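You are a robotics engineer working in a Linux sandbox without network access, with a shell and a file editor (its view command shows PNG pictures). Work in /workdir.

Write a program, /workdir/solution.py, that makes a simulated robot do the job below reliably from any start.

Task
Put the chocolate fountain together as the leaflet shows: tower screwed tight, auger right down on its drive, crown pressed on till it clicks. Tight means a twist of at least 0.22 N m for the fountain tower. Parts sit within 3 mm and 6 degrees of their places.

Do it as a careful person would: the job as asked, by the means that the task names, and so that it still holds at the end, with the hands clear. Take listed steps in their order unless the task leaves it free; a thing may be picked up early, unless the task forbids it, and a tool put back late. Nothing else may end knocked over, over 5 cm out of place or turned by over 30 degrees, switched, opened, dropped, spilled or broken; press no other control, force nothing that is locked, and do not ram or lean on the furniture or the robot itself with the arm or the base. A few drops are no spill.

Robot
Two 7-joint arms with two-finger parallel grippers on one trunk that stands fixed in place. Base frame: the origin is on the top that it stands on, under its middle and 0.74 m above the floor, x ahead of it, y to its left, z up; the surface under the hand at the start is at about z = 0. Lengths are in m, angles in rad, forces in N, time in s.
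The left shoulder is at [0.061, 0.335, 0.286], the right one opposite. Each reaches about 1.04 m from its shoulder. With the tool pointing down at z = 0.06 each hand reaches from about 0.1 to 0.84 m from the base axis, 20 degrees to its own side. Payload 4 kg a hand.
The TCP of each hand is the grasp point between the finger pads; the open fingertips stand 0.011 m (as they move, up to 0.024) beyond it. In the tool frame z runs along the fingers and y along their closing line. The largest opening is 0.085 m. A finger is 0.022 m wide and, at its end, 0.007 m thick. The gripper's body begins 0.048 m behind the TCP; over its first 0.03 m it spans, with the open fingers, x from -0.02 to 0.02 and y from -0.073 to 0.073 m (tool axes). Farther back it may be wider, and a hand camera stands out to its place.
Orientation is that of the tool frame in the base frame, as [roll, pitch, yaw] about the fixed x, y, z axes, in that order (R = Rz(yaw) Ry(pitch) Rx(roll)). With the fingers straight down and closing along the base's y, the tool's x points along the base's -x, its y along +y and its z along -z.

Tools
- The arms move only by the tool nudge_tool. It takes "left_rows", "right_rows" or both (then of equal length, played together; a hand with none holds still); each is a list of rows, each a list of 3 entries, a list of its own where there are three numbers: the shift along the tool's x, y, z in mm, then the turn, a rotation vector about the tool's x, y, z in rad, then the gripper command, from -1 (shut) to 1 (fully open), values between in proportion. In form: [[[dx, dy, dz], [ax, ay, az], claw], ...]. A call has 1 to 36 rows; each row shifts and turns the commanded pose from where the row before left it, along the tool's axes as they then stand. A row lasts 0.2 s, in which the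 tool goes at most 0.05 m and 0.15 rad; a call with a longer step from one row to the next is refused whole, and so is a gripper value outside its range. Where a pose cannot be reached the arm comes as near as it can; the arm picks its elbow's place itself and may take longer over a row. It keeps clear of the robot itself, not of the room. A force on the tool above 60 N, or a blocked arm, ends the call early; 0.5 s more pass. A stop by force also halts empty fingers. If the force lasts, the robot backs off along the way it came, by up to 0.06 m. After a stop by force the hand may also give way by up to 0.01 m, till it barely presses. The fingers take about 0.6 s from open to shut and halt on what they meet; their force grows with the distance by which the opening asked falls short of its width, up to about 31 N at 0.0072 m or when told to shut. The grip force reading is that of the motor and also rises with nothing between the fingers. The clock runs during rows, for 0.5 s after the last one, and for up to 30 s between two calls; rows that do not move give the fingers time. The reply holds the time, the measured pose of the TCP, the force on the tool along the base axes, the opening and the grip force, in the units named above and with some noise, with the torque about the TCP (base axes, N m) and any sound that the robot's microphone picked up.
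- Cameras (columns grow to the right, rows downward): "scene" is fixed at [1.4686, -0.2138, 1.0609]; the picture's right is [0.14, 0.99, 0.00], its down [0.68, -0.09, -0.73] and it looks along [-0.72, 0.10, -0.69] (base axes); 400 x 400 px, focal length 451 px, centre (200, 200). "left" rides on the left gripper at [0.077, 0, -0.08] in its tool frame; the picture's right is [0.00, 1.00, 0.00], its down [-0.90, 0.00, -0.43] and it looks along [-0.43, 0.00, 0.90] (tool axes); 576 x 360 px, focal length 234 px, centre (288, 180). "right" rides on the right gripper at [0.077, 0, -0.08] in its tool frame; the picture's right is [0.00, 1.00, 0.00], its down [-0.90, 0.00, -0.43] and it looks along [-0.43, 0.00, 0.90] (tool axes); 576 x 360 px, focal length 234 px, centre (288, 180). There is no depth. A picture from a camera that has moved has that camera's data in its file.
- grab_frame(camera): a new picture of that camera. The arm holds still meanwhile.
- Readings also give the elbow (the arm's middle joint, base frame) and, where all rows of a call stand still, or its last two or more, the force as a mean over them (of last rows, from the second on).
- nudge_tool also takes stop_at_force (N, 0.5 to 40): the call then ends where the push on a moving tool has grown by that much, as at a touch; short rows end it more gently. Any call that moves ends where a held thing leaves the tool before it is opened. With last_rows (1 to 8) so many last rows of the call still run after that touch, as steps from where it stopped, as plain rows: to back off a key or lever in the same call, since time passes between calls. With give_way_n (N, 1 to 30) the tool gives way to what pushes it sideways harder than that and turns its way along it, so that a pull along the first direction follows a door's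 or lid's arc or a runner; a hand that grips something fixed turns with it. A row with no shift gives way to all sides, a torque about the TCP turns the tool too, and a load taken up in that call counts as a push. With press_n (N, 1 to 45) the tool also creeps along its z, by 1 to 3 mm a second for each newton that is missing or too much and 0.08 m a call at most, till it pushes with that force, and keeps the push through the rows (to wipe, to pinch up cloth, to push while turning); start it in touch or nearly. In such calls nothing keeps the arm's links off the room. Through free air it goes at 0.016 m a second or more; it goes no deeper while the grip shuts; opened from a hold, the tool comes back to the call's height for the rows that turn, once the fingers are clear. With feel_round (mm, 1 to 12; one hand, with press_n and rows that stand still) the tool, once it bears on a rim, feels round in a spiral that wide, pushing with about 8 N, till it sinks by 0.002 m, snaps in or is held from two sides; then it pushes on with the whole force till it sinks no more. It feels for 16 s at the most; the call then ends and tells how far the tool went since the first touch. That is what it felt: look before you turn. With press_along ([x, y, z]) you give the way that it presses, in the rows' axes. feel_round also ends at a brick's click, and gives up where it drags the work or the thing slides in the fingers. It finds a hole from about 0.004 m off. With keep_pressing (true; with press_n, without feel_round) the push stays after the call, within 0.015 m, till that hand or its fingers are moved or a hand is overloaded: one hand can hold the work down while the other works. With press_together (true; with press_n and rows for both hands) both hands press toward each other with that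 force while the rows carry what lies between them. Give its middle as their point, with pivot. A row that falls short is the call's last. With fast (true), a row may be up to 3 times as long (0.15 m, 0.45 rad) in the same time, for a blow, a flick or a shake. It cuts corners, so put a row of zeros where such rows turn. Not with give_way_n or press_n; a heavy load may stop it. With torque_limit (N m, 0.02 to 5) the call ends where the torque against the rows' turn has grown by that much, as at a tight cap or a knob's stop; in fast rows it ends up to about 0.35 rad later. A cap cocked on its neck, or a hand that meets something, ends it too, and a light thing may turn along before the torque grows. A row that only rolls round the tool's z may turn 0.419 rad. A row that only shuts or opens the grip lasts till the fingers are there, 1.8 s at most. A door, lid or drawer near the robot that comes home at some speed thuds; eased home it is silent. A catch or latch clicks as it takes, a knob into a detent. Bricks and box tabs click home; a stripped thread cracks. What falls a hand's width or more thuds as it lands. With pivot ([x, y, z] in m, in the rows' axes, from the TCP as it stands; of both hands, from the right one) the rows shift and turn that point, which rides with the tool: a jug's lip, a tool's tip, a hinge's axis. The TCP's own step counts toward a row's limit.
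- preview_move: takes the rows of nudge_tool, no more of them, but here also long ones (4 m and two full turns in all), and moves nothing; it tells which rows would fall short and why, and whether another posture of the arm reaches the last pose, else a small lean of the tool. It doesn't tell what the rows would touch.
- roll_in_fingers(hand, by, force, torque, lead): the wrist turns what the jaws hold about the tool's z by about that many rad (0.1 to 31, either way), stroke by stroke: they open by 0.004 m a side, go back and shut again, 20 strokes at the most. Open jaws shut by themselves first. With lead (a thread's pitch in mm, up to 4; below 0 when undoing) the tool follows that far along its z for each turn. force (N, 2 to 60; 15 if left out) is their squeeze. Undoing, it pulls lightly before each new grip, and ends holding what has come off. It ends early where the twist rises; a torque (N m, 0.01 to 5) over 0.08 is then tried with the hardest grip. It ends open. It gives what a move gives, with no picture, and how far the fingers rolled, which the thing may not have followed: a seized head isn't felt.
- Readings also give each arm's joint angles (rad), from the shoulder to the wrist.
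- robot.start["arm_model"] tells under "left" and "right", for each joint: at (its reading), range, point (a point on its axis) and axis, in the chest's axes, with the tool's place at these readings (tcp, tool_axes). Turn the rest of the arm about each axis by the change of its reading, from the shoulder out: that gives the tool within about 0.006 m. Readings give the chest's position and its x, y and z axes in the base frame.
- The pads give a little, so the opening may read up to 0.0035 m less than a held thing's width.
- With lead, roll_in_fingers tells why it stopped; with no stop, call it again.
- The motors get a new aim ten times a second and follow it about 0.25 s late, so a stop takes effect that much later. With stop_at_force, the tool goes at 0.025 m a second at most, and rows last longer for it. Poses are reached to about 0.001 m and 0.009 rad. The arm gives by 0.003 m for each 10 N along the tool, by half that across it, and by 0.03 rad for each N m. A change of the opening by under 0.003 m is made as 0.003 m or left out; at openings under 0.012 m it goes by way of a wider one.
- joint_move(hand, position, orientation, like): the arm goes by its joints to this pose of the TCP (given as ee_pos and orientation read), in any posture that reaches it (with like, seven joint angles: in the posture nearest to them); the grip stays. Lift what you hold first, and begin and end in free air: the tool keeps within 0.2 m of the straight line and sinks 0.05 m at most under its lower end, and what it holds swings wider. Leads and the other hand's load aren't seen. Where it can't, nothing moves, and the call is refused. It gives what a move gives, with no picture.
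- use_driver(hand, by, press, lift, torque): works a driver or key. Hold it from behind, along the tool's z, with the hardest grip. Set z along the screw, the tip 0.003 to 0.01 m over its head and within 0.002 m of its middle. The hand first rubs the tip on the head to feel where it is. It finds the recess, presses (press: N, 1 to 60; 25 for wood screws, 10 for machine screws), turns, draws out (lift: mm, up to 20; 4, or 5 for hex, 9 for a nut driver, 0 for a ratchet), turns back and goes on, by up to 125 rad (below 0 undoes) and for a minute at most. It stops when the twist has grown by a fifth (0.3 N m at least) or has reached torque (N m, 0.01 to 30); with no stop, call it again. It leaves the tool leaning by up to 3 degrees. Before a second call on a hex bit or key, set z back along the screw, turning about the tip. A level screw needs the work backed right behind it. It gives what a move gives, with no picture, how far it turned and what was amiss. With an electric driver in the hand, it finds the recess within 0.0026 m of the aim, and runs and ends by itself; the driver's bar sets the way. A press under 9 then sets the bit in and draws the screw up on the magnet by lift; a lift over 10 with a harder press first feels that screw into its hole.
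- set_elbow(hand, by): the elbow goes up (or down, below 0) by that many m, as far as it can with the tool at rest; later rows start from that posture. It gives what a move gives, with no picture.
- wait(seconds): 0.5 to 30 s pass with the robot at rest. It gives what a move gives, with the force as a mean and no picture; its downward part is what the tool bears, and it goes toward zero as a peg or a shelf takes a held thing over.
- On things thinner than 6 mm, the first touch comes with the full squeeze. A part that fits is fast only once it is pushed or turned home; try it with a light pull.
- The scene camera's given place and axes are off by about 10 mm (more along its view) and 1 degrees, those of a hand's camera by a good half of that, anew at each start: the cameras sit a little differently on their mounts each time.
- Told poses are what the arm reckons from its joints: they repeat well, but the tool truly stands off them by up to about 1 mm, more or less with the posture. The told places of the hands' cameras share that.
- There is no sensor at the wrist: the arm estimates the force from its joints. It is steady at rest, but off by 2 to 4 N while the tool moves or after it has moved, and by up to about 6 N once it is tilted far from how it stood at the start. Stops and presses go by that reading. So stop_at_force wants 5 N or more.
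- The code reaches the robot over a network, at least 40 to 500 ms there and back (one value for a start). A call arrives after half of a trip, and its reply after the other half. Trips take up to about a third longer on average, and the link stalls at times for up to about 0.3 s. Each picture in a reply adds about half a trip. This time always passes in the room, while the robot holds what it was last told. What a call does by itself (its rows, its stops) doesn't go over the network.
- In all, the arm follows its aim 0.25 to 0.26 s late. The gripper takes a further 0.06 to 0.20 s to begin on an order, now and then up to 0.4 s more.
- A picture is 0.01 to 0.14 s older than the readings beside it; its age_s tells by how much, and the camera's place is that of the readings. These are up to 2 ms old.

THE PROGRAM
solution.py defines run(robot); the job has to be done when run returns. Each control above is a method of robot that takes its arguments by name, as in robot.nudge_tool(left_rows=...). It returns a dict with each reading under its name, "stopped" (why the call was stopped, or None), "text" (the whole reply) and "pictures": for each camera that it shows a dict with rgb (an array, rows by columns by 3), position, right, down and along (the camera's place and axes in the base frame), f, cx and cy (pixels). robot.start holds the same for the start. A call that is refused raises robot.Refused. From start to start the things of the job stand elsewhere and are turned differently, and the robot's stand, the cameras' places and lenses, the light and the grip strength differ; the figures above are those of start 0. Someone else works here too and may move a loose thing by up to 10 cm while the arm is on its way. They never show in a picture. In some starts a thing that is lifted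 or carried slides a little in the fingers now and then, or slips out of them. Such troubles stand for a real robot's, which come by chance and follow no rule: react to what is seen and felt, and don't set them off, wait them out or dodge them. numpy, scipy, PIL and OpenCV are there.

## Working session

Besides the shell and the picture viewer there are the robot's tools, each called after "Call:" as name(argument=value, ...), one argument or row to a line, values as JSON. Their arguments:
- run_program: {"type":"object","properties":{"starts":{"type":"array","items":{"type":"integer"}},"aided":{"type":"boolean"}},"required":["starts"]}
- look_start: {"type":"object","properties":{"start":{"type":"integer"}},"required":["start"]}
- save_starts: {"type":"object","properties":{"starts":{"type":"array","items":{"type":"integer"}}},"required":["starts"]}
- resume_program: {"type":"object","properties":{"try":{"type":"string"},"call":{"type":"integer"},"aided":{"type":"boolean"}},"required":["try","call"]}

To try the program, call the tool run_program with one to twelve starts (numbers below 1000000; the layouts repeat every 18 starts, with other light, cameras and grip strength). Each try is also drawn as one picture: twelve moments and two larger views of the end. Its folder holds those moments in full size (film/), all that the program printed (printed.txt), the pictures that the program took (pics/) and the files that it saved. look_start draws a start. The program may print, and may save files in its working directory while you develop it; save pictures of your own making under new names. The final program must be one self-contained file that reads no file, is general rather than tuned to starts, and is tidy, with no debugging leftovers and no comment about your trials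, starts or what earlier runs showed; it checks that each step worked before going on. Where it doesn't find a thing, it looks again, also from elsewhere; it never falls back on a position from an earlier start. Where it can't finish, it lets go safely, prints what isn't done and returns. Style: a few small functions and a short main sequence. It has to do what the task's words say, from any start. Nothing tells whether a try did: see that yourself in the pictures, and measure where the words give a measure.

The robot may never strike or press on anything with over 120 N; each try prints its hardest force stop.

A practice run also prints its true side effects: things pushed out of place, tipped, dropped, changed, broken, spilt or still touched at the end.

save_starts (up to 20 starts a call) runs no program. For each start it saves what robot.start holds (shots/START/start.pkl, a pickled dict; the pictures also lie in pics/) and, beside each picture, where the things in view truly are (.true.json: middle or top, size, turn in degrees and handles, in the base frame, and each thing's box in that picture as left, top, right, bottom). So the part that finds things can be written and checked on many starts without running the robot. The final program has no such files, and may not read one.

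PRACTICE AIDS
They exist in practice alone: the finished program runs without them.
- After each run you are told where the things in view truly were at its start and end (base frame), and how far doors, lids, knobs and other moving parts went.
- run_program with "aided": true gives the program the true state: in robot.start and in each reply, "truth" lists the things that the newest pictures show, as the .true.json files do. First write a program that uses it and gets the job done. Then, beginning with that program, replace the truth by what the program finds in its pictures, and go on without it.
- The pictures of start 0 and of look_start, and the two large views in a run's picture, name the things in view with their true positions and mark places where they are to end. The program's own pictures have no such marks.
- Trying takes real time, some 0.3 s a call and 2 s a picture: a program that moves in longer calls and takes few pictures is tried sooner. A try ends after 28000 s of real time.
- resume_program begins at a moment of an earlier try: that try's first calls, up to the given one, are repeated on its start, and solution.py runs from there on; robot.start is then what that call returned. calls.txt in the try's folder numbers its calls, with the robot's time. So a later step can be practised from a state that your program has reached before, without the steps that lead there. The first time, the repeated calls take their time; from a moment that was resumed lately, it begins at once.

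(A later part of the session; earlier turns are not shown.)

```bash
cd /workdir && cat src/b_parts.py src/c_hand.py
```

```text
# ---------------------------------------------------------------- the parts

DOWN = frame(turn=(np.pi, 0, 0))
LEVELS = ((0, 0.04), (0.008, 0.1))      # the table and the boards on it, each with the trust that it gets


def grip(point, lean=0, roll=0, pad=(0, 0, 0.012)):
    """The tool's pose in a part's frame, with this place on the pads at that point of the part (angles in degrees)."""
    leaning = frame(turn=(0, np.radians(lean), 0)) @ frame(turn=(np.radians(roll), 0, 0))
    return frame(point) @ DOWN @ leaning @ frame(-np.array(pad))


@dataclass(eq=False)
class Part:
    name: str
    shape: Shape
    seat: float             # height of its foot in the finished fountain
    entry: float = 0        # height of its foot where its close fit begins
    proud: float = 0        # how far it stands above its seat before it is screwed or pressed home
    doubt: float = 0.0045   # how far above its seat a picture may show it when it sits
    width: float = 0        # where it is gripped
    grips: tuple = ()
    rests: tuple = (0,)     # the tilts at which it can rest on a table
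    enough: float = 0.5     # the support from which on it counts as found


def tier(name, dome, bore, top, seat, entry):
    (rim, _), (collar, neck) = dome[0], dome[-1]
    shape = Shape([*dome, (collar, top), (bore, top), (bore, neck - 3), (rim - 3, 0)])
    side_grip = grip((0, 0, top / 1000 - 0.007), 68, pad=(-0.009, 0, 0.013))
    return Part(name, shape, seat, entry, width=collar / 500, grips=(side_grip,))


BASE = Part("base", Shape([(0, 0), (73, 0), (75.6, 4), (75.6, 12.5), (65.9, 69.5), (64.9, 71.7), (58.3, 71.7),
                           (58.3, 72), (11.6, 72), (11.6, 88), (0, 88)]), seat=0)
BASIN = Part("basin", Shape([(12.8, 0), (58, 0), (69, 2.7), (76, 8), (85, 22.7), (92.9, 38.8), (96, 40.8), (91.9, 40.8),
                             (83.5, 23.2), (75, 9), (68.5, 4.2), (58, 1.2), (27.9, 1.2), (27.9, 4), (12.8, 4)]),
             seat=0.072, entry=0.088, width=0.004, enough=0.42,
             grips=(grip((0, 0.0895, 0.041), roll=-18, pad=(0, 0, 0.004)),))
TOWER = Part("tower", Shape([(12.3, 0), (26.2, 0), (26.2, 57.5), (22.7, 57.5), (22.7, 95.5), (19.3, 95.5), (19.3, 128),
                             (15.7, 128), (15.7, 160), (12.3, 160)], tint="cream"),
             seat=0.076, entry=0.088, proud=0.009, doubt=0.0022, width=0.0315, rests=(0, 95),
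             grips=(grip((0, 0, 0.146)), *(grip((0, 0, 0.146), lean, pad=(0, 0, 0.014)) for lean in (-60, 85, -92))))
AUGER = Part("auger", Shape([(0, 0), (8.3, 0), (8.3, 14), (3.8, 14), (3.8, 148), (6, 148), (6, 168.5), (4.5, 170),
                             (0, 170)], helix=(10.5, 14, 140, 18), tint="brown"),
             seat=0.090, entry=0.236, doubt=0.006, width=0.012, enough=0.42, rests=(0, 90),
             grips=(grip((0, 0, 0.165)), *(grip((0, 0, 0.16), lean, pad=(0, 0, 0.018)) for lean in (80, -70, -90))))
TIERS = (tier("large tier", [(64.8, 0), (57.8, 10.2), (46.9, 18.7), (26.7, 24.2)], 23.2, 37, 0.112, 0.150),
         tier("medium tier", [(51.4, 0), (46.4, 8.6), (38, 16), (23, 20)], 19.8, 33, 0.153, 0.187),
         tier("small tier", [(39.3, 0), (36.3, 5.8), (29.7, 12.1), (19.6, 16.6)], 16.3, 29, 0.190, 0.222))
CROWN = Part("crown", Shape([(17, 0), (19, 0), (18.6, 11), (23, 22), (23.8, 30), (22.2, 30), (21.5, 22), (17, 11)],
                            [(6.5, 13.6), (9.6, 13.6), (9.6, 13.7), (6.5, 13.7)], ribs=(6, 10.5, 16.5, 2.7, 13.8),
                            tint="cream"),
             seat=0.226, entry=0.249, proud=0.003, width=0.047, enough=0.45, rests=(0, 81),
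             grips=(grip((0, 0, 0.024)), *(grip((0, 0, 0.024), lean, pad=(0, 0, 0.014)) for lean in (-45, 70))))
TOWER_PITCH, TIGHT = 0.003, 0.22
STEPS = (BASIN, TOWER, AUGER, *TIERS, CROWN)
BOSS = Shape([(0, 77), (11.6, 77), (11.6, 88), (0, 88)])
AUGER_TOP = Shape([(0, 150), (6, 150), (6, 168.5), (4.5, 170), (0, 170)])


def loops_in_place(parts):
    return [loop + [0, 1000 * part.seat] for part in parts for loop in part.shape.loops if part is not AUGER]


def lowest(part, pose):
    return placed(pose, part.shape.hull)[:, 2].min()


def highest(part, pose):
    return placed(pose, part.shape.hull)[:, 2].max()


def middle(part, pose):
    return placed(pose, UP * part.shape.height / 2)


def resting(part, spot, tilt=0, heading=0):
    """The pose of a part whose middle is over a spot and whose lowest point is level with it."""
    pose = frame(turn=UP * heading) @ frame(turn=(0, np.radians(tilt), 0))
    return shifted(pose, spot - [*middle(part, pose)[:2], lowest(part, pose)])


def settled(views, part, support, pose):
    """The likeliest of a free fit and of the fits with the part flat on the table or on a board."""
    tilt = min(part.rests, key=lambda rest: abs(rest - tilt_of(pose)))
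    spot, heading, fits = middle(part, pose), np.arctan2(pose[1, 2], pose[0, 2]), [(support, support, pose)]
    for level, trust in LEVELS:
        support, pose = search(views, part.shape, [resting(part, np.r_[spot[:2], level], tilt, heading)],
                               square(0.01, 0.001), [0.002, 0.002, 1e-5, 1e-4, 1e-4, 0.04], frame(spot), keep=3)
        fits.append((support + trust, support, pose))
    return max(fits, key=lambda found: found[0])[1:]


def scan(views, part, tilt):
    """The best fit of a part that rests anywhere on the table in view, at this tilt."""
    spots = grid(np.arange(0.03, 0.8, 0.06), span(0.42, 0.06), [0.005])
    seen = placed(inverse(views[0].camera), spots)
    spots = spots[views[0].cells(views[0].project(seen))[2] & (np.linalg.norm(seen, axis=1) < 0.58)]
    headings = np.arange(0, 2 * np.pi, min(0.3, 0.02 / part.shape.height)) if tilt else [0]
    poses = [resting(part, spot, tilt, heading) for spot, heading in product(spots, headings)]
    if not poses:
        return 0, None
    return settled(views, part, *search(views, part.shape, poses, square(0.03, 0.003), [0.003] * 3 + [0.04] * 3,
                                        keep=10, spins=1 if tilt else 3))


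# ---------------------------------------------------------------- the hands

TRAVEL_HEIGHT = 0.32
PLAIN_POSTURE = [-0.3, 0.25, 0, 1.2, 0, 1.7, 0]


class Trouble(Exception):
    """A step did not work; it may be tried again."""


def at_height(pose, z):
    return shifted(pose, UP * (z - pose[2, 3]))


def angle_between(a, b):
    return np.linalg.norm(turn_of(inverse(a) @ b))


def between(start, goal, share):
    turned = start @ frame(turn=share * turn_of(inverse(start) @ goal))
    return shifted(turned, share * (goal - start)[:3, 3])


def swing(old, new):
    """The least motion that brings the axis and foot of one pose onto those of another."""
    hinge = np.cross(old[:3, 2], new[:3, 2])
    angle = np.arctan2(np.linalg.norm(hinge), old[:3, 2] @ new[:3, 2])
    return frame(new[:3, 3], unit(hinge) * angle) @ frame(-old[:3, 3])


def hand_balls(opening, *load):
    """Balls (x, y, z, radius) in the tool frame that stand for the fingers, a load, the camera and the wrist."""
    fingers = [((hull[:, None] + hull) / 2)[np.triu_indices(len(hull))] for hull in finger_hulls(opening)]
    return np.vstack([np.pad(np.vstack([*fingers, *load]), ((0, 0), (0, 1))),
                      grid([0.077], [-0.04, 0, 0.04], [-0.095], [0.025]),
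                      grid([0], [0], np.arange(-0.115, -0.34, -0.04), [0.048])])


class Hand:
    def __init__(self, robot, side):
        self.robot, self.side, self.sign = robot, side, 1 if side == "left" else -1
        self.shoulder = np.array([0.061, 0.335 * self.sign, 0.286])
        self.home = self.pointing_down([0.44, 0.46 * self.sign, 0.42])
        self.mount = np.eye(4)      # where the camera truly sits, seen from its told pose
        self.part = self.held = None        # what the fingers hold, and its pose in the tool frame
        self.claw, self.heard = 1.0, ""
        self.read(robot.start)

    def read(self, reply):
        turn = Rotation.from_euler("xyz", reply[self.side + "_orientation"]).as_rotvec()
        self.pose, self.opening = frame(reply[self.side + "_ee_pos"], turn), reply[self.side + "_opening"]
        self.wrist = self.sign * reply[self.side + "_joint angles"][6]
        self.heard += str(reply.get("heard", ""))

    def look(self):
        return View(self.robot.grab_frame(camera=self.side)["pictures"][self.side], self)

    def pointing_down(self, place, turn=0):
        """Fingers down at a place, with the camera on the side away from the shoulder, or turned from there."""
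        x, y, _ = place - self.shoulder
        return frame(place, UP * (np.arctan2(y, x) + turn)) @ DOWN

    def strain(self, pose):
        """How awkward a pose is for this arm. The right one has to stay high, for the leaflet stands on its side."""
        wrist = placed(pose, -0.317 * UP)
        return np.square([(np.linalg.norm(wrist - self.shoulder) - 0.5) / 0.15,
                          angle_between(pose, self.pointing_down(wrist)) / 1.8,
                          max(0, 0.1 - self.sign * wrist[1]) / 0.2,
                          max(0, 0.32 - wrist[2]) / 0.05 * (self.side == "right")]).sum()

    def rows(self, path, step, turn):
        rows = []
        for start, goal in zip([self.pose, *path], path):
            way, twist = (goal - start)[:3, 3], turn_of(inverse(start) @ goal)
            count = int(max(np.linalg.norm(way) / step, np.linalg.norm(twist) / turn)) + 1
            for k in range(count):
                shift = way @ between(start, goal, k / count)[:3, :3] * 1000 / count
                rows.append([shift.tolist(), (twist / count).tolist(), self.claw])
        return rows

    def reaches(self, *path):
        try:
            return "every row is in reach" in self.robot.preview_move(
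                **{self.side + "_rows": self.rows(path, 1, 4)})["text"]
        except self.robot.Refused:
            return False

    def play(self, rows, **options):
        """Runs rows and tells why they were stopped, if they were."""
        for first in range(0, len(rows), 36):
            reply = self.robot.nudge_tool(**{self.side + "_rows": rows[first:first + 36]}, **options)
            self.read(reply)
            if self.part and self.opening < 0.4 * self.part.width:
                part, self.part = self.part, None
                raise Trouble(f"the {part.name} slipped out of the fingers")
            if reply["stopped"]:
                return reply["stopped"]
        return None

    def go(self, *path):
        """Moves through free air."""
        stop = self.play(self.rows(path, 0.03 if self.part else 0.04, 0.13))
        if stop or distance(self.pose, path[-1]) > 0.012:
            raise Trouble(f"the {self.side} hand did not arrive: {stop}")

    def go_home(self):
        """Rises, then goes out of the way by its joints, which puts the arm back into its plain posture."""
        self.play(self.rows([at_height(self.pose, self.home[2, 3])], 0.04, 0.13))
        angles = Rotation.from_matrix(self.home[:3, :3]).as_euler("xyz")
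        try:
            self.read(self.robot.joint_move(hand=self.side, position=self.home[:3, 3].tolist(),
                                            orientation=angles.tolist(), like=PLAIN_POSTURE))
        except self.robot.Refused:
            self.go(self.home)

    def park(self):
        if distance(self.pose, self.home) > 0.02:
            self.go_home()

    def creep(self, goal, force=7):
        """Moves slowly, no farther than to a touch."""
        return self.play(self.rows([goal], 0.005, 0.03), stop_at_force=force)

    def spin(self, angle, step=0.2, **options):
        count = int(abs(angle) / step) + 1
        return self.play([[[0, 0, 0], [0, 0, float(angle / count)], self.claw]] * count, **options)

    def press(self, force, rows=4, **options):
        still = [[0, 0, 0], [0, 0, 0], self.claw]
        return self.play([still] * rows, press_n=force, press_along=(-self.pose[2, :3]).tolist(), **options)

    def fingers(self, opening):
        self.part, self.claw = None, float(np.clip(opening / 0.0425 - 1, -1, 1))
        self.spin(0)

    def close_on(self, part):
        self.fingers(0)
        if abs(self.opening - part.width) > 0.0025 + 0.05 * part.width:
            self.fingers(part.width + 0.02)
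            raise Trouble(f"the fingers missed the {part.name}")

    def back_off(self, by=0.07):
        self.go(self.pose @ frame(-by * UP))

    def bulk(self):
        """Balls that stand for the hand as it is, with what it holds."""
        return hand_balls(self.opening, *([placed(self.held, self.part.shape.hull)] if self.part else []))
```

```bash
cd /workdir && cat src/d_bench.py
```

```text
# ---------------------------------------------------------------- what is where

LOOKOUTS = [(0.42, -0.05), (0.22, 0.08), (0.6, -0.25), (0.3, 0.26), (0.28, -0.15), (0.5, 0.1), (0.12, 0.12)]
ROBOT_COLUMNS = [(0, 0, 0.025), (0.061, 0.335, 0.05), (0.061, -0.335, 0.05)]


class Bench:
    """The two hands, the fountain as far as it is built, and the loose parts as last seen."""

    def __init__(self, robot):
        self.hands = [Hand(robot, "right"), Hand(robot, "left")]
        self.axis, self.built, self.loose, self.hints = None, [], {}, {}

    def seat(self, part, above=0):
        return self.axis @ frame(UP * (part.seat + above))

    def top(self):
        return max(0.101, *(part.seat + part.shape.height for part in self.built))

    def room(self, balls, poses, ignore=None):
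        """The least distance between these balls, carried through the poses, and the things on the table."""
        points, radii = np.vstack([placed(pose, balls[:, :3]) for pose in poses]), np.tile(balls[:, 3], len(poses))
        things = [(part, self.seat(part)) for part in self.built] + list(self.loose.items())
        gaps = [part.shape.gaps(placed(inverse(pose), points)) for part, pose in things if part is not ignore]
        gaps += [np.linalg.norm(points[:, :2] - column, axis=1) - radius for *column, radius in ROBOT_COLUMNS]
        return (np.array(gaps) - radii).min()

    def route(self, hand, goal):
        """Up, across and down: high over everything with an empty hand, no higher than needed with a load."""
        if distance(hand.pose, goal) < 0.02 and angle_between(hand.pose, goal) < 0.1:
            return [goal]
        lowest_way = max(hand.pose[2, 3], goal[2, 3], 0 if hand.part else TRAVEL_HEIGHT)
        for height in lowest_way + np.arange(0, 0.3, 0.03):
            path = [at_height(hand.pose, height), at_height(goal, height), goal]
            if self.room(hand.bulk(), [between(*path[:2], share) for share in np.linspace(0, 1, 14)]) > 0.015:
                return path
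        return [at_height(hand.pose, lowest_way + 0.1), at_height(goal, lowest_way + 0.1), goal]

    def first_in_reach(self, options, what):
        """Of (cost, hand, poses to pass), the cheapest that the arm can do; the other hand makes way."""
        for _, hand, poses in sorted(options, key=lambda option: option[0])[:60]:
            self.hands[hand is self.hands[0]].park()
            if hand.reaches(*self.route(hand, poses[0]), *poses[1:]):
                return hand, poses
        raise Trouble(f"no hand reaches {what}")

    def overlook(self, spot, hands=None):
        """Two pictures from high above a spot, a hand's width apart."""
        options = [(hand.strain(pose) + (np.linalg.norm(aside) / 0.06) ** 2, hand, [pose @ frame(step), pose])
                   for hand in hands or self.hands for aside in square(0.12, 0.06)
                   for pose in [hand.pointing_down(aside + [spot[0], spot[1], TRAVEL_HEIGHT])]
                   for step in [(0.06, 0.06 * hand.sign, 0)]]
        hand, poses = self.first_in_reach(options, "a place to look from")
        hand.go(*self.route(hand, poses[0]))
        hand.fingers(0.085)
        first = hand.look()
        hand.go(poses[1])
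        return [hand.look(), first]

    def survey(self, views):
        """Notes the upright loose parts that the pictures clearly show, and blanks out all known parts in them."""
        for part in (BASE, BASIN, *TIERS, TOWER, AUGER, CROWN):
            if part not in self.built:
                support, pose = scan(views, part, 0)
                if support > part.enough:
                    self.loose[part] = pose
            pose = self.seat(part) if part in self.built else self.loose.get(part)
            for view in views if pose is not None else []:
                view.blank(placed(pose, part.shape.hull))

    def lose(self, part, near):
        self.loose.pop(part, None)
        self.hints[part] = near[:2]

    def find(self, part):
        """Where a loose part is: looks where it was last, then all over the table, for any way that it can rest."""
        hint, best = [self.hints[part]] if part in self.hints else [], (0.7 * part.enough, None)
        for spot in [*hint, *LOOKOUTS[1:], LOOKOUTS[0]]:
            if part in self.loose or best[0] > part.enough:
                break
            with suppress(Trouble):
                views = self.overlook(spot)
                self.survey(views)
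                if part not in self.loose:
                    best = max([best] + [scan(views, part, tilt) for tilt in part.rests], key=lambda hit: hit[0])
        if part not in self.loose and best[1] is None:
            raise Trouble(f"the {part.name} is nowhere to be seen")
        return self.loose.setdefault(part, best[1])

    def find_base(self, hand):
        for spot in ([] if self.axis is None else [self.axis[:2, 3]]) + LOOKOUTS:
            support, pose = spot_base(self.overlook(spot, [hand])[0], [0.4, 0], 0.42)
            if support > BASE.enough:
                self.axis, self.built = frame(pose[:3, 3] * [1, 1, 0]), [BASE]
                return
        raise Trouble("the base is nowhere to be seen")

    def track_fountain(self, view):
        """Measures the fountain's axis anew and tells how far it has moved."""
        shape, spread = Shape(*loops_in_place(self.built)), [0.003, 0.003, 0.001, 0.003, 0.003, 1e-6]
        support, pose = search([view], shape, [self.axis], square(0.012, 0.002), spread)
        if support < 0.3:
            poses = [shifted(self.axis, spot) for spot in square(0.15, 0.05)]
            support, pose = search([view], shape, poses, square(0.026, 0.002), spread)
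        if support < 0.3:
            raise Trouble("the fountain is not where it was")
        if BASIN in self.built:
            core = BOSS if TOWER not in self.built else Shape(*loops_in_place(self.built[2:]))
            support, exact = refine([view], core, pose, [0.001, 0.001, 0.0005, 0.002, 0.002, 1e-6])
            pose = exact if support > 0.35 else pose
        old, self.axis = self.axis, frame(placed(pose, UP * (self.top() - 0.03)) * [1, 1, 0])
        return distance(old, self.axis)


def spot_base(view, near, reach):
    """The base in the picture of a camera whose mount is only roughly known."""
    poses = [frame(spot + [*near, 0]) for spot in square(reach, 0.06)]
    shifts = grid(span(0.03, 0.003), span(0.03, 0.003), span(0.02, 0.008))
    return search([view], BASE.shape, poses, shifts, [0.005] * 3 + [0.02] * 3, keep=3)


def fit_mount(hand, views, sightings):
    """The camera mount and the place of the base that agree with all the views."""
    def scene(x):
        mount, base = inverse(frame(x[:3], x[3:6])), frame([*(sightings[0][:2, 3] + x[6:]), 0])
        return [(view, BASE.shape, mount @ inverse(view.told) @ base) for view in views]

    def misses(x):
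        wanted = [placed(inverse(view.camera) @ pose, 0.07 * UP) for view, pose in zip(views, sightings)]
        errors = np.array([placed(seen, 0.07 * UP) for *_, seen in scene(x * spread)]) - wanted
        return np.r_[errors.ravel() / 0.0007, x]

    spread = np.array([0.006, 0.006, 0.01, 0.01, 0.01, 0.01, 0.02, 0.02])
    x = least_squares(misses, np.zeros(8)).x * spread
    x += fit(lambda more: scene(x + more), spread)
    hand.mount = frame(x[:3], x[3:6])
    return frame([*(sightings[0][:2, 3] + x[6:]), 0])


def calibrate(bench, hand):
    """Finds how a hand's camera sits on its mount, from pictures of the base taken from several sides."""
    stations = [((0, 0, 0.21), 0), ((-0.05, 0.05, 0.21), 1.2), ((0.05, 0.06, 0.21), -1.2),
                ((-0.06, 0.1, 0.36), -0.5), ((0.05, -0.08, 0.34), 0.7), ((-0.07, -0.02, 0.22), 0)]
    for _ in range(4):
        bench.find_base(hand)
        views, sightings = [], []
        for offset, turn in stations:
            pose = hand.pointing_down(bench.axis[:3, 3] + offset, turn)
            if hand.reaches(pose):
                hand.go(pose)
                view = hand.look()
                support, seen = spot_base(view, bench.axis[:2, 3], 0)
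                if support < BASE.enough:
                    break
                views.append(view)
                sightings.append(seen)
        if len(views) >= 4:
            bench.axis = fit_mount(hand, views, sightings)
            if min(view.support(BASE.shape, bench.axis) for view in views) > 0.4:
                return
    raise Trouble(f"the {hand.side} camera could not be calibrated")
```

```bash
cd /workdir && cat src/e_steps.py
```

```text
# ---------------------------------------------------------------- taking and putting

def lean_of(tool):
    return 180 - tilt_of(tool)


def looks_down(tool):
    return tool[2, :3] @ [-0.43, 0, 0.9] < -0.3


def before(tool):
    """Where the hand waits before it moves in on a grip."""
    return shifted(tool @ frame(-0.02 * UP), 0.035 * UP)


def crowding(room):
    return max(0, 0.03 - room) / 0.008 + 20 * (room < 0.002)


def landings(bench, hand, part, held):
    """The ways round in which a hand can set a part on the fountain: (cost, pose above it, pose at the seat)."""
    balls = hand_balls(part.width + 0.018)
    poses = [bench.seat(part) @ frame(turn=UP * spin) @ inverse(held) for spin in np.arange(24) * np.pi / 12]
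    return [(hand.strain(pose) + crowding(bench.room(balls, [pose], ignore=part)),
             shifted(pose, UP * (bench.top() + 0.02 - part.seat)), pose) for pose in poses]


def ranked(ways, start):
    """The landings for a hand that comes from a pose, best first."""
    return sorted([(cost + 0.6 * angle_between(start, hover) ** 2, hover, seated) for cost, hover, seated in ways],
                  key=lambda way: way[0])


def choose_grip(bench, part, pose):
    """The hand and the tool pose that take a part to its seat with the most room and the least strain."""
    level, balls, options = np.arctan2(pose[2, 1], pose[2, 0]), hand_balls(part.width + 0.02), []
    for hand, grip_pose in product(bench.hands, part.grips):
        ways = landings(bench, hand, part, inverse(grip_pose))
        for spin in level + np.arange(24) * np.pi / 12:
            tool = pose @ frame(turn=UP * spin) @ grip_pose
            floor = (placed(tool, balls[:, :3])[:, 2] - balls[:, 3]).min() - lowest(part, pose)
            room = bench.room(balls, [tool, before(tool), shifted(before(tool), 0.05 * UP)], ignore=part)
            if lean_of(tool) < 78 and floor > -0.003 and room > 0.002:
                outward = unit(tool[:2, 3] - pose[:2, 3]) @ unit(pose[:2, 3] - bench.axis[:2, 3]) * (part is BASIN)
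                cost = hand.strain(tool) + crowding(room) + 4 * outward + 8 * (grip_pose is not part.grips[0])
                options += [(cost + later, hand, [before(tool), tool, at_height(tool, hover[2, 3]), hover, seated])
                            for later, hover, seated in ranked(ways, tool)[:4:3]]
    hand, poses = bench.first_in_reach(options, f"the {part.name}")
    return hand, poses[1]


def close_look(hand, part, pose):
    """The exact pose of a part that is expected at a pose, or None."""
    views, pivot = [hand.look()], pose @ frame(UP * part.shape.height / 2)
    poses = [pivot @ frame(turn=turn) @ inverse(pivot) @ pose for turn in square(0.08, 0.08)]
    shifts = grid(span(0.016, 0.002), span(0.016, 0.002), span(0.006, 0.003))
    support, seen = settled(views, part, *search(views, part.shape, poses, shifts, [0.002] * 3 + [0.04] * 3))
    return seen if support > 0.72 * part.enough else None


def take(bench, part):
    """Goes to a loose part, makes sure that it lies still, grips it and lifts it a little."""
    pose = bench.loose[part]
    hand, tool = choose_grip(bench, part, pose)
    hand.fingers(max(part.width + 0.02, 0.034))
    for _ in range(4):
        hand.go(*bench.route(hand, before(tool)))
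        seen = close_look(hand, part, pose)
        if seen is None:
            break
        tool, last = swing(pose, seen) @ tool, tool
        pose = bench.loose[part] = seen
        if distance(tool, last) < 0.002:
            hand.creep(tool, 8)
            hand.close_on(part)
            hand.part, hand.held, hand.heard = part, inverse(hand.pose) @ bench.loose.pop(part), ""
            bench.origin = pose
            hand.go(shifted(hand.pose, 0.03 * UP))
            return hand
    raise Trouble(f"the {part.name} is not where it was seen")


def measure_held(hand):
    """Measures how the part sits in the fingers, and returns the picture with the part blanked out."""
    view, shape = hand.look(), hand.part.shape
    expected, pivot = hand.pose @ hand.held, hand.pose @ frame(0.012 * UP)
    turns = grid([0], span(0.4, min(0.05, 0.003 / shape.height)), span(0.15, 0.05) if hand.part is BASIN else [0])
    poses = [pivot @ frame(turn=turn) @ inverse(pivot) @ expected for turn in turns]
    shifts = grid(span(0.009, 0.0015), span(0.0015, 0.0015), span(0.015, 0.0015)) @ hand.pose[:3, :3].T
    spread = [0.002, 0.0007, 0.002, 0.02, 0.04, 0.04]
    unmoved, best = refine([view], shape, expected, spread, pivot), search([view], shape, poses, shifts, spread, pivot)
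    support, pose = best if best[0] > unmoved[0] + 0.03 else unmoved
    if support < 0.65 * hand.part.enough:
        raise Trouble(f"the {hand.part.name} does not sit right in the fingers")
    hand.held = inverse(hand.pose) @ pose
    view.blank(placed(pose, shape.hull))
    return view


def viewpoint(bench, hand, hover):
    """A pose, turned like `hover` if that lets the camera look down, from which it sees the fountain beside its load."""
    turned = hover if looks_down(hover) else hand.pose
    camera, side = turned[:3, :3] @ [0.077, 0, -0.08], middle(hand.part, hand.held)[1]
    poses = []
    for way in [-np.sign(side)] if abs(side) > 0.04 else [-1, 1]:
        for depth in np.arange(0.18, 0.45, 0.02):
            place = bench.axis[:3, 3] + UP * (bench.top() - 0.04) - turned[:3, :3] @ [-0.25, 0.55 * way, 1] * depth
            pose = shifted(turned, place - camera - turned[:3, 3])
            if lowest(hand.part, pose @ hand.held) > 0.12 and bench.room(hand.bulk(), [pose]) > 0.025:
                break
        poses.append(pose)
    return min(poses, key=lambda pose: distance(pose, hand.pose))


def aimed(bench, hand, tool, height):
    """The pose nearest to `tool` with the held part upright on the fountain's axis and its foot at a height."""
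    return swing(tool @ hand.held, at_height(bench.axis, height)) @ tool


def centred(bench, hand, height):
    """The hand's pose, shifted so that the held part's foot is on the fountain's axis at a height."""
    return shifted(hand.pose, (at_height(bench.axis, height) - hand.pose @ hand.held)[:3, 3])


def carry(bench, hand, part):
    """Brings the held part over the fountain, whose place it measures on the way."""
    for _ in range(5):
        options = [(cost, hand, [viewpoint(bench, hand, hover), hover, seated])
                   for cost, hover, seated in ranked(landings(bench, hand, part, hand.held), hand.pose)[:12]]
        _, (lookout, hover, _) = bench.first_in_reach(options, f"the place of the {part.name}")
        hand.go(*bench.route(hand, lookout))
        if bench.track_fountain(measure_held(hand)) < 0.003:
            hand.go(*bench.route(hand, aimed(bench, hand, hover, bench.top() + 0.02)))
            measure_held(hand)
            hand.go(aimed(bench, hand, hand.pose, bench.top() + 0.015))
            return
    raise Trouble("the fountain does not stand still")


def lower(bench, hand, part):
    """Lowers the held part down the axis, feeling for the way where it catches; tells whether it got down."""
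    rest, slack = part.seat + part.proud, 0.016 if part is AUGER else 0.0025
    if not hand.creep(centred(bench, hand, part.entry + 0.005), 6):
        hand.creep(centred(bench, hand, rest - 0.003), 6)
    for _ in range(2):
        if (hand.pose @ hand.held)[2, 3] > rest + slack:
            hand.press(8, feel_round=4)
    return (hand.pose @ hand.held)[2, 3] < rest + slack


def let_go(hand):
    hand.fingers(max(hand.opening + 0.018, 0.034))
    hand.back_off()


def put(bench, hand, part):
    for _ in range(3):
        carry(bench, hand, part)
        if lower(bench, hand, part):
            let_go(hand)
            bench.lose(part, bench.axis[:3, 3])
            return
        hand.creep(shifted(hand.pose, UP * (bench.top() + 0.02 - (hand.pose @ hand.held)[2, 3])), 15)
    raise Trouble(f"the {part.name} does not go down")


def put_back(bench, hand):
    """Brings the held part down where it was taken from or, if it can't get there, right below the hand."""
    part = hand.part
    with suppress(Trouble):
        hand.go(*bench.route(hand, shifted(swing(hand.pose @ hand.held, bench.origin) @ hand.pose, 0.03 * UP)))
    with suppress(Trouble):
        hand.creep(shifted(hand.pose, -UP * (lowest(part, hand.pose @ hand.held) + 0.005)))
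    bench.lose(part, middle(part, hand.pose @ hand.held))


def on_fountain(bench, view, part):
    """The pose of a part on the fountain, or None if the picture does not show it there."""
    if part is not BASIN:
        bench.track_fountain(view)
    seat, shape = bench.seat(part), AUGER_TOP if part is AUGER else part.shape
    shifts = grid(span(0.0015, 0.0015), span(0.0015, 0.0015), np.arange(-0.002, 0.05, 0.002))
    support, pose = search([view], shape, [seat], shifts, [0.0003, 0.0003, 0.003, 1e-4, 1e-4, 1e-4])
    if shape.height < 0.1:
        poses = [seat @ frame(turn=turn) for turn in square(0.24, 0.12)]
        shifts = grid(span(0.01, 0.002), span(0.01, 0.002), np.arange(0, 0.05, 0.002))
        askew = search([view], shape, poses, shifts, [0.002] * 3 + [0.04] * 3)
        support, pose = askew if askew[0] > support + 0.12 else (support, pose)
    return pose if support > 0.3 else None


def inspect(bench, part):
    """Looks for a part on the fountain: with a hand that is close by and looks down, and then from above."""
    looks = [hand.look for hand in bench.hands if distance(hand.pose, bench.seat(part)) < 0.3 and looks_down(hand.pose)]
    for look in [*looks, lambda: bench.overlook(bench.axis[:2, 3])[0]]:
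        with suppress(Trouble):
            pose = on_fountain(bench, look(), part)
            if pose is not None:
                return pose
    return None


def sits(part, pose):
    return pose[2, 3] < part.seat + part.doubt and tilt_of(pose) < 5


# ---------------------------------------------------------------- driving parts home

def from_above(bench, height, opening):
    """Brings a hand, fingers down, over the fountain's axis, and returns it with its pose at that height."""
    options = [(hand.strain(pose), hand, [shifted(pose, 0.05 * UP), pose]) for hand in bench.hands
               for pose in [hand.pointing_down(bench.axis[:3, 3] + UP * height)]]
    hand, (above, _) = bench.first_in_reach(options, "the fountain's top")
    hand.go(*bench.route(hand, above))
    hand.fingers(opening)
    bench.track_fountain(hand.look())
    return hand, hand.pointing_down(bench.axis[:3, 3] + UP * height)


def twist(hand, angle):
    """Grips the tower, turns it on and lets go; tells whether the twist, well over the one asked for, ended the turn."""
    hand.fingers(0)
    stop = hand.spin(angle, step=angle / 35, press_n=6, torque_limit=1.6 * TIGHT)
    hand.fingers(0.058)
    return "torque" in str(stop)


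def tighten(hand, tool):
    """A slow turn with the fingers on the tower's thicker step, where they hold a greater twist."""
    hand.spin(-0.4 - hand.wrist)
    hand.creep(swing(hand.pose, at_height(tool, 0.211)) @ hand.pose)
    hand.spin(0.1)      # takes up the friction of the joints, which would else count as twist
    tight = twist(hand, 0.53)
    hand.back_off(0.04)
    return tight


def screw_tight(bench, pose):
    """Turns the tower stroke by stroke until it resists, then slowly up to its twist."""
    hand, tool = from_above(bench, 0.243, 0.058)
    tool[:2, 3], turns_left, tight = middle(TOWER, pose)[:2], (pose[2, 3] - TOWER.seat) / TOWER_PITCH, False
    while not tight and turns_left > -2:
        angle = 4.2 if turns_left > 1 else 2.4
        hand.spin(-angle / 2 - hand.wrist)
        hand.creep(swing(hand.pose, tool) @ hand.pose)
        turns_left -= angle / (2 * np.pi)
        tight = (twist(hand, angle) or turns_left < -1.3) and tighten(hand, tool)
    hand.back_off()
    hand.spin(-hand.wrist)
    return tight


def turn_in(bench, pose):
    """Turns the auger under a light push, so that it drops over its drive."""
    hand, tool = from_above(bench, pose[2, 3] + AUGER.shape.height + 0.008, 0.034)
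    hand.creep(tool)
    hand.close_on(AUGER)
    hand.spin(1.3, step=0.1, press_n=5)
    let_go(hand)
    return True


def press_on(bench, pose):
    """Presses on the crown's rim with both fingertips, harder and harder until it clicks."""
    hand, tool = from_above(bench, pose[2, 3] + CROWN.shape.height + fingertip(0.039) + 0.005, 0.039)
    hand.creep(tool)
    hand.creep(shifted(tool, -0.012 * UP), 5)
    for force in (10, 16, 24, 32):
        if "snap" not in hand.heard:
            hand.press(force, rows=6)
    hand.back_off(0.05)
    return True


DRIVE_HOME = {TOWER: screw_tight, AUGER: turn_in, CROWN: press_on}


# ---------------------------------------------------------------- the job

def withdraw(bench):
    """Frees the hands and takes them out of the way."""
    for hand in bench.hands:
        with suppress(Trouble, hand.robot.Refused):
            if hand.part:
                put_back(bench, hand)
            if hand.claw == -1:
                let_go(hand)
        with suppress(Trouble, hand.robot.Refused):
            hand.park()


def attempt(bench, part, pose):
    """Fetches a loose part, or drives home one that is on the fountain at a pose; tells whether it should be fast."""
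    try:
        if pose is not None:
            return DRIVE_HOME[part](bench, pose)
        put(bench, take(bench, part), part)
    except Trouble as trouble:
        print(trouble)
        if pose is None:
            busy = max(bench.hands, key=lambda hand: distance(hand.pose, hand.home))
            bench.lose(part, middle(part, bench.loose[part]) if part in bench.loose else busy.pose[:3, 3])
        withdraw(bench)
    return part not in (TOWER, CROWN)


def install(bench, part):
    """Puts a part on the fountain, drives it home if it needs that, and checks that it sits."""
    pose = None
    for _ in range(8):
        if pose is None:
            bench.find(part)
        fast = attempt(bench, part, pose)
        pose = inspect(bench, part) if np.linalg.norm(bench.hints[part] - bench.axis[:2, 3]) < 0.12 else None
        if pose is not None and fast and sits(part, pose):
            bench.built.append(part)
            return
        if pose is not None and (part not in DRIVE_HOME or tilt_of(pose) > 12):
            bench.loose[part], pose = pose, None
    raise Trouble(f"the {part.name} could not be put in its place")


def run(robot):
    bench = Bench(robot)
    try:
        for hand in bench.hands:
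            hand.go_home()
        for hand in reversed(bench.hands):
            calibrate(bench, hand)
        for part in STEPS:
            install(bench, part)
        print("The fountain is put together.")
    except (Trouble, robot.Refused) as trouble:
        print(f"Stopped: {trouble}. Not done:", ", ".join(part.name for part in STEPS if part not in bench.built))
    withdraw(bench)
```

```bash
cd /workdir; cat dev/trace.py; cat dev/drop.py; cat dev/pk.py; cat dev/ev.sh dev/calls.sh; ls dev runs
```

```text
# ======== dev tracer (not part of the final program)
import pickle as _pk, time as _tm, traceback as _tb
from PIL import Image as _Im
_LOG = open('log.txt', 'w', buffering=1); _S = {'T': {}, 'n': 0, 'clock': 0, 'pic': '-'}
def _l(*a): print('%4.0f' % _S['clock'], *a, file=_LOG)
def _mm(v): return '(' + ','.join('%.1f' % (1000 * x) for x in v) + ')'
def _ps(p): return 'None' if p is None else _mm(p[:3, 3]) + ' t%.1f' % tilt_of(p)
def _err(part, pose):
    t = _S['T'].get(part.name)
    if t is None or pose is None: return ''
    return ' ERR' + _mm(placed(pose, UP * t['size'][2] / 2) - t['centre']) + ' tt%d' % t['tilt']
class _Proxy:
    def __init__(s, r): s.r = r; s.start = r.start; s.Refused = r.Refused; s.see(r.start)
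    def see(s, o):
        _S['clock'] = o.get('clock', _S['clock']); t = o.get('truth') or []
        if isinstance(t, dict): t = t.get('things', [])
        for x in t:
            n = x['name'].replace('fountain ', '').replace('chocolate ', ''); old = _S['T'].get(n); _S['T'][n] = x
            if old and n != _S.get('held') and np.abs(np.array(old['centre']) - x['centre']).max() > 0.0025: _l('   MOVED', n, old['centre'], x['centre'], 't', x['tilt'])
    def __getattr__(s, name):
        def call(**k):
            try: o = getattr(s.r, name)(**k)
            except s.Refused as e: _l('REFUSED', name, str(e)[:200]); raise
            _S['n'] += 1; s.see(o)
            if name == 'nudge_tool':
                h = 'left' if 'left_rows' in k else 'right'; opt = {a: b for a, b in k.items() if 'rows' not in a and a != 'press_along'}
                rel = ''
                if _S.get('held') in _S['T']:
                    t = _S['T'][_S['held']]; rel = ' rel' + str(np.round(1000 * Rotation.from_euler('xyz', o[h + '_orientation']).inv().apply(np.array(t['centre']) - o[h + '_ee_pos'])).astype(int).tolist()) + ' t%d z%.0f' % (t['tilt'], 1000 * t['foot_top_z'][0])
                _l('  #%d' % _S['n'], h[0], len(k[h + '_rows']), _mm(o[h + '_ee_pos']), 'op%.1f' % (1000 * o[h + '_opening']), ('g%.0f' % o[h + '_finger_force']) if opt else '', 'q1=%.1f q7=%.1f' % (o[h + '_joint angles'][0], o[h + '_joint angles'][6]), 'el%.2f' % o[h + '_elbow'][2], ('F%s Tz%.2f' % (o[h + '_contact_force'], o[h + '_torque'][2])) if opt else '', opt or '', rel, ('STOP ' + o['stopped'][:120]) if o['stopped'] else '', o.get('heard', ''))
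            if name == 'preview_move' and 'every row is in reach' not in o['text']: _l('  #%d preview' % _S['n'], list(k)[0][0], o['text'][:150].replace('\n', ' '))
            if name == 'joint_move': _l('  #%d' % _S['n'], 'joint_move', k['hand'], o[k['hand'] + '_joint angles'], o['stopped'] or '')
            if name == 'grab_frame': _S['frame'] = o
            return o
        return call
def _wrap(owner, name, show):
    f = getattr(owner, name) if owner else globals()[name]
    def g(*a, **k):
        t = _tm.process_time()
        try: r = f(*a, **k)
        except Trouble as e: _l('TROUBLE in', name, e); raise
        m = show(r, *a)
        if m: _l(name, m, '[%.1fs]' % (_tm.process_time() - t))
        return r
    setattr(owner, name, g) if owner else globals().__setitem__(name, g)
def _look(v, hand):
    _S['pic'] = n = 'p%03d' % _S['n']; o = _S['frame']; _Im.fromarray(o['pictures'][hand.side]['rgb']).save(n + '.png')
    _pk.dump({'pic': dict(o['pictures'][hand.side]), 'T': dict(_S['T']), 'side': hand.side, 'pose': hand.pose, 'opening': hand.opening, 'mount': hand.mount, 'held': hand.held, 'part': hand.part and hand.part.name}, open(n + '.pkl', 'wb')); return n
_wrap(Hand, 'look', _look)
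def _fing(r, hand, o):
    if o > 0: _S['held'] = None
_wrap(Hand, 'fingers', _fing); _wrap(Hand, 'close_on', lambda r, h, p: _S.__setitem__('held', p.name))
_search = search
def search(*a, **k):
    r = _search(*a, **k); _S['sup'] = _S.get('sup', '')[-10:] + ' %.2f' % r[0]; return r
_wrap(None, 'scan', lambda r, v, p, t: r[0] > 0.3 and '%s %.2f %s%s' % (p.name, r[0], _ps(r[1]), _err(p, r[1])))
_wrap(Bench, 'track_fountain', lambda r, b, v: 'moved %.1f %s%s%s' % (1000 * r, _mm(b.axis[:2, 3]), _err(BASE, b.axis), _S['sup']))
_wrap(None, 'spot_base', lambda r, *a: '%.2f %s' % (r[0], _ps(r[1])))
_wrap(None, 'fit_mount', lambda r, h, views, s: '%s %s %s%s %s' % (h.side, _mm(h.mount[:3, 3]), _mm(turn_of(h.mount)), _err(BASE, r), ['%.2f' % v.support(BASE.shape, r) for v in views]))
_wrap(None, 'choose_grip', lambda r, b, p, pose: '%s %s lean %.0f x-head %.0f' % (p.name, r[0].side, lean_of(r[1]), np.degrees(np.arctan2(r[1][1, 0], r[1][0, 0]))))
_wrap(None, 'close_look', lambda r, h, p, pose: _ps(r) + _err(p, r) + _S['sup'])
_wrap(None, 'measure_held', lambda r, h: _mm(h.held[:3, 3]) + ' ax' + _mm(h.held[:3, 2] / 10) + _err(h.part, h.pose @ h.held) + _S['sup'])
_wrap(None, 'lower', lambda r, b, h, p: '%s %s' % (r, _ps(h.pose @ h.held)))
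_wrap(None, 'on_fountain', lambda r, b, h, p: p.name + ' ' + _ps(r) + _err(p, r) + _S['sup'])
_wrap(None, 'twist', lambda r, h, a: '%s %s tower %s base %s foot %s' % (r, a, _S['T'].get('tower', {}).get('yaw'), _S['T'].get('base', {}).get('yaw'), _S['T'].get('tower', {}).get('foot_top_z')))
_wrap(None, 'install', lambda r, b, p: p.name + ' DONE ' + str(_S['T'].get(p.name, {}).get('foot_top_z')))
for _n in ('take', 'put', 'put_back'): _wrap(None, _n, lambda *a: None)
_run = run
def run(robot):
    try: _run(_Proxy(robot))
    except Exception: _l(_tb.format_exc()); print(_tb.format_exc()[-400:])
# dev: lets parts fall on purpose, to practise the recovery
_DROP = {'tower': 0.5, 'auger': 0.1, 'crown': 1.2}
_carry = carry
def carry(bench, hand, part):
    tilt = _DROP.pop(part.name, None) if lean_of(hand.pose) < 10 else None
    if tilt is not None:
        rng = np.random.default_rng(int(1e5 * abs(bench.axis[0, 3])) + len(part.name))
        way = unit((bench.axis[:3, 3] - hand.pose[:3, 3]) * [1, 1, 0])
        hand.go(shifted(hand.pose, 0.04 * UP))
        goal = shifted(hand.pose, way * rng.uniform(0.0, 0.05)) @ frame(turn=(0, -tilt * 0.8, 0))
        if part is TOWER: goal = shifted(hand.pose, way * 0.03) @ frame(turn=tilt * spokes(rng.uniform(0, 6.28)))
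        if hand.reaches(goal): hand.go(goal)
        hand.claw = 1.0; _part, hand.part = hand.part, None; hand.spin(0); hand.spin(0); _S['held'] = None
        _l('DROPPED', part.name); raise Trouble('dropped on purpose')
    return _carry(bench, hand, part)
import sys,pickle,glob,types; sys.path.insert(0,'dev')
src=''.join(open(f).read() for f in sorted(glob.glob('/workdir/src/[a-e]_*.py'))); exec(src)
from data import overlay,zoom,save
P={p.name:p for p in (BASE,*STEPS)}
def pk(f):
    o=pickle.load(open(f,'rb')); h=types.SimpleNamespace(pose=o['pose'],opening=o['opening'],mount=o['mount'],held=o['held'],part=P.get(o['part']),side=o['side'])
    v=View(o['pic'],h); v.rgb=o['pic']['rgb']; v.T=o['T']; v.name=f.split('/')[-1][:-4]; h.look=lambda: pk(f); return v
def mm(v): return '('+','.join('%.1f'%(1000*x) for x in v)+')'
def err(v,part,pose):
    t=v.T[part.name]; return mm(placed(pose,UP*t['size'][2]/2)-t['centre'])+' t%.1f/%d'%(tilt_of(pose),t['tilt'])
def true_pose(v,part):
    t=v.T[part.name]; return frame(np.array(t['centre'])-UP*t['size'][2]/2)
#!/bin/sh
# ev.sh run [from to]: events without calls, looks and notes
awk -v a=${2:-0} -v b=${3:-99999} '$1>=a && $1<=b' /workdir/runs/$1/log.txt | grep -v "^ *[0-9]* *#\| look p\| scan \|spot_base" | sed -e 's/ \[[0-9.]*s\]//' | cut -c1-170
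#!/bin/sh
awk -v a=${2:-0} -v b=${3:-99999} '$1>=a && $1<=b' /workdir/runs/$1/log.txt | sed -e 's/ \[[0-9.]*s\]//' -e 's/(\(left\|right\) hand): the//' -e 's/; the comm.*//' -e 's/stopped in //' -e "s/'//g" -e 's/  */ /g' | cut -c1-${4:-210}
dev:
build.sh
calls.sh
crop.py
data.py
dims.json
dims.py
dims2.py
drop.py
e1.py
e10.py
e2.py
e3.py
e4.py
e5.py
e6.py
e7.py
e8.py
e9.py
ev.sh
lib0.py
mont.py
mounts.pkl
pk.py
shp.py
t1.py
t10.py
t2.py
t3.py
t4.py
t5.py
t6.py
t7.py
t8.py
t8b.py
t8r.py
t9.py
trace.py
vis0.py
x1.py

runs:
002_start0
003_start3
004_start3
005_start3
006_start3
007_start3
008_start3
009_start3
010_start3
011_start0
011_start1
011_start10
011_start2
011_start5
011_start7
012_start0
012_start2
013_start0
013_start2
014_start0
015_start20
015_start28
015_start32
015_start33
015_start4
015_start5
016_start13
016_start17
016_start4
016_start8
017_start13
017_start17
017_start4
017_start8
018_start17
019_start11
019_start12
019_start14
019_start17
019_start6
019_start9
020_start108
020_start109
020_start110
020_start111
020_start112
020_start113
020_start115
020_start116
020_start118
020_start121
020_start123
020_start124
```

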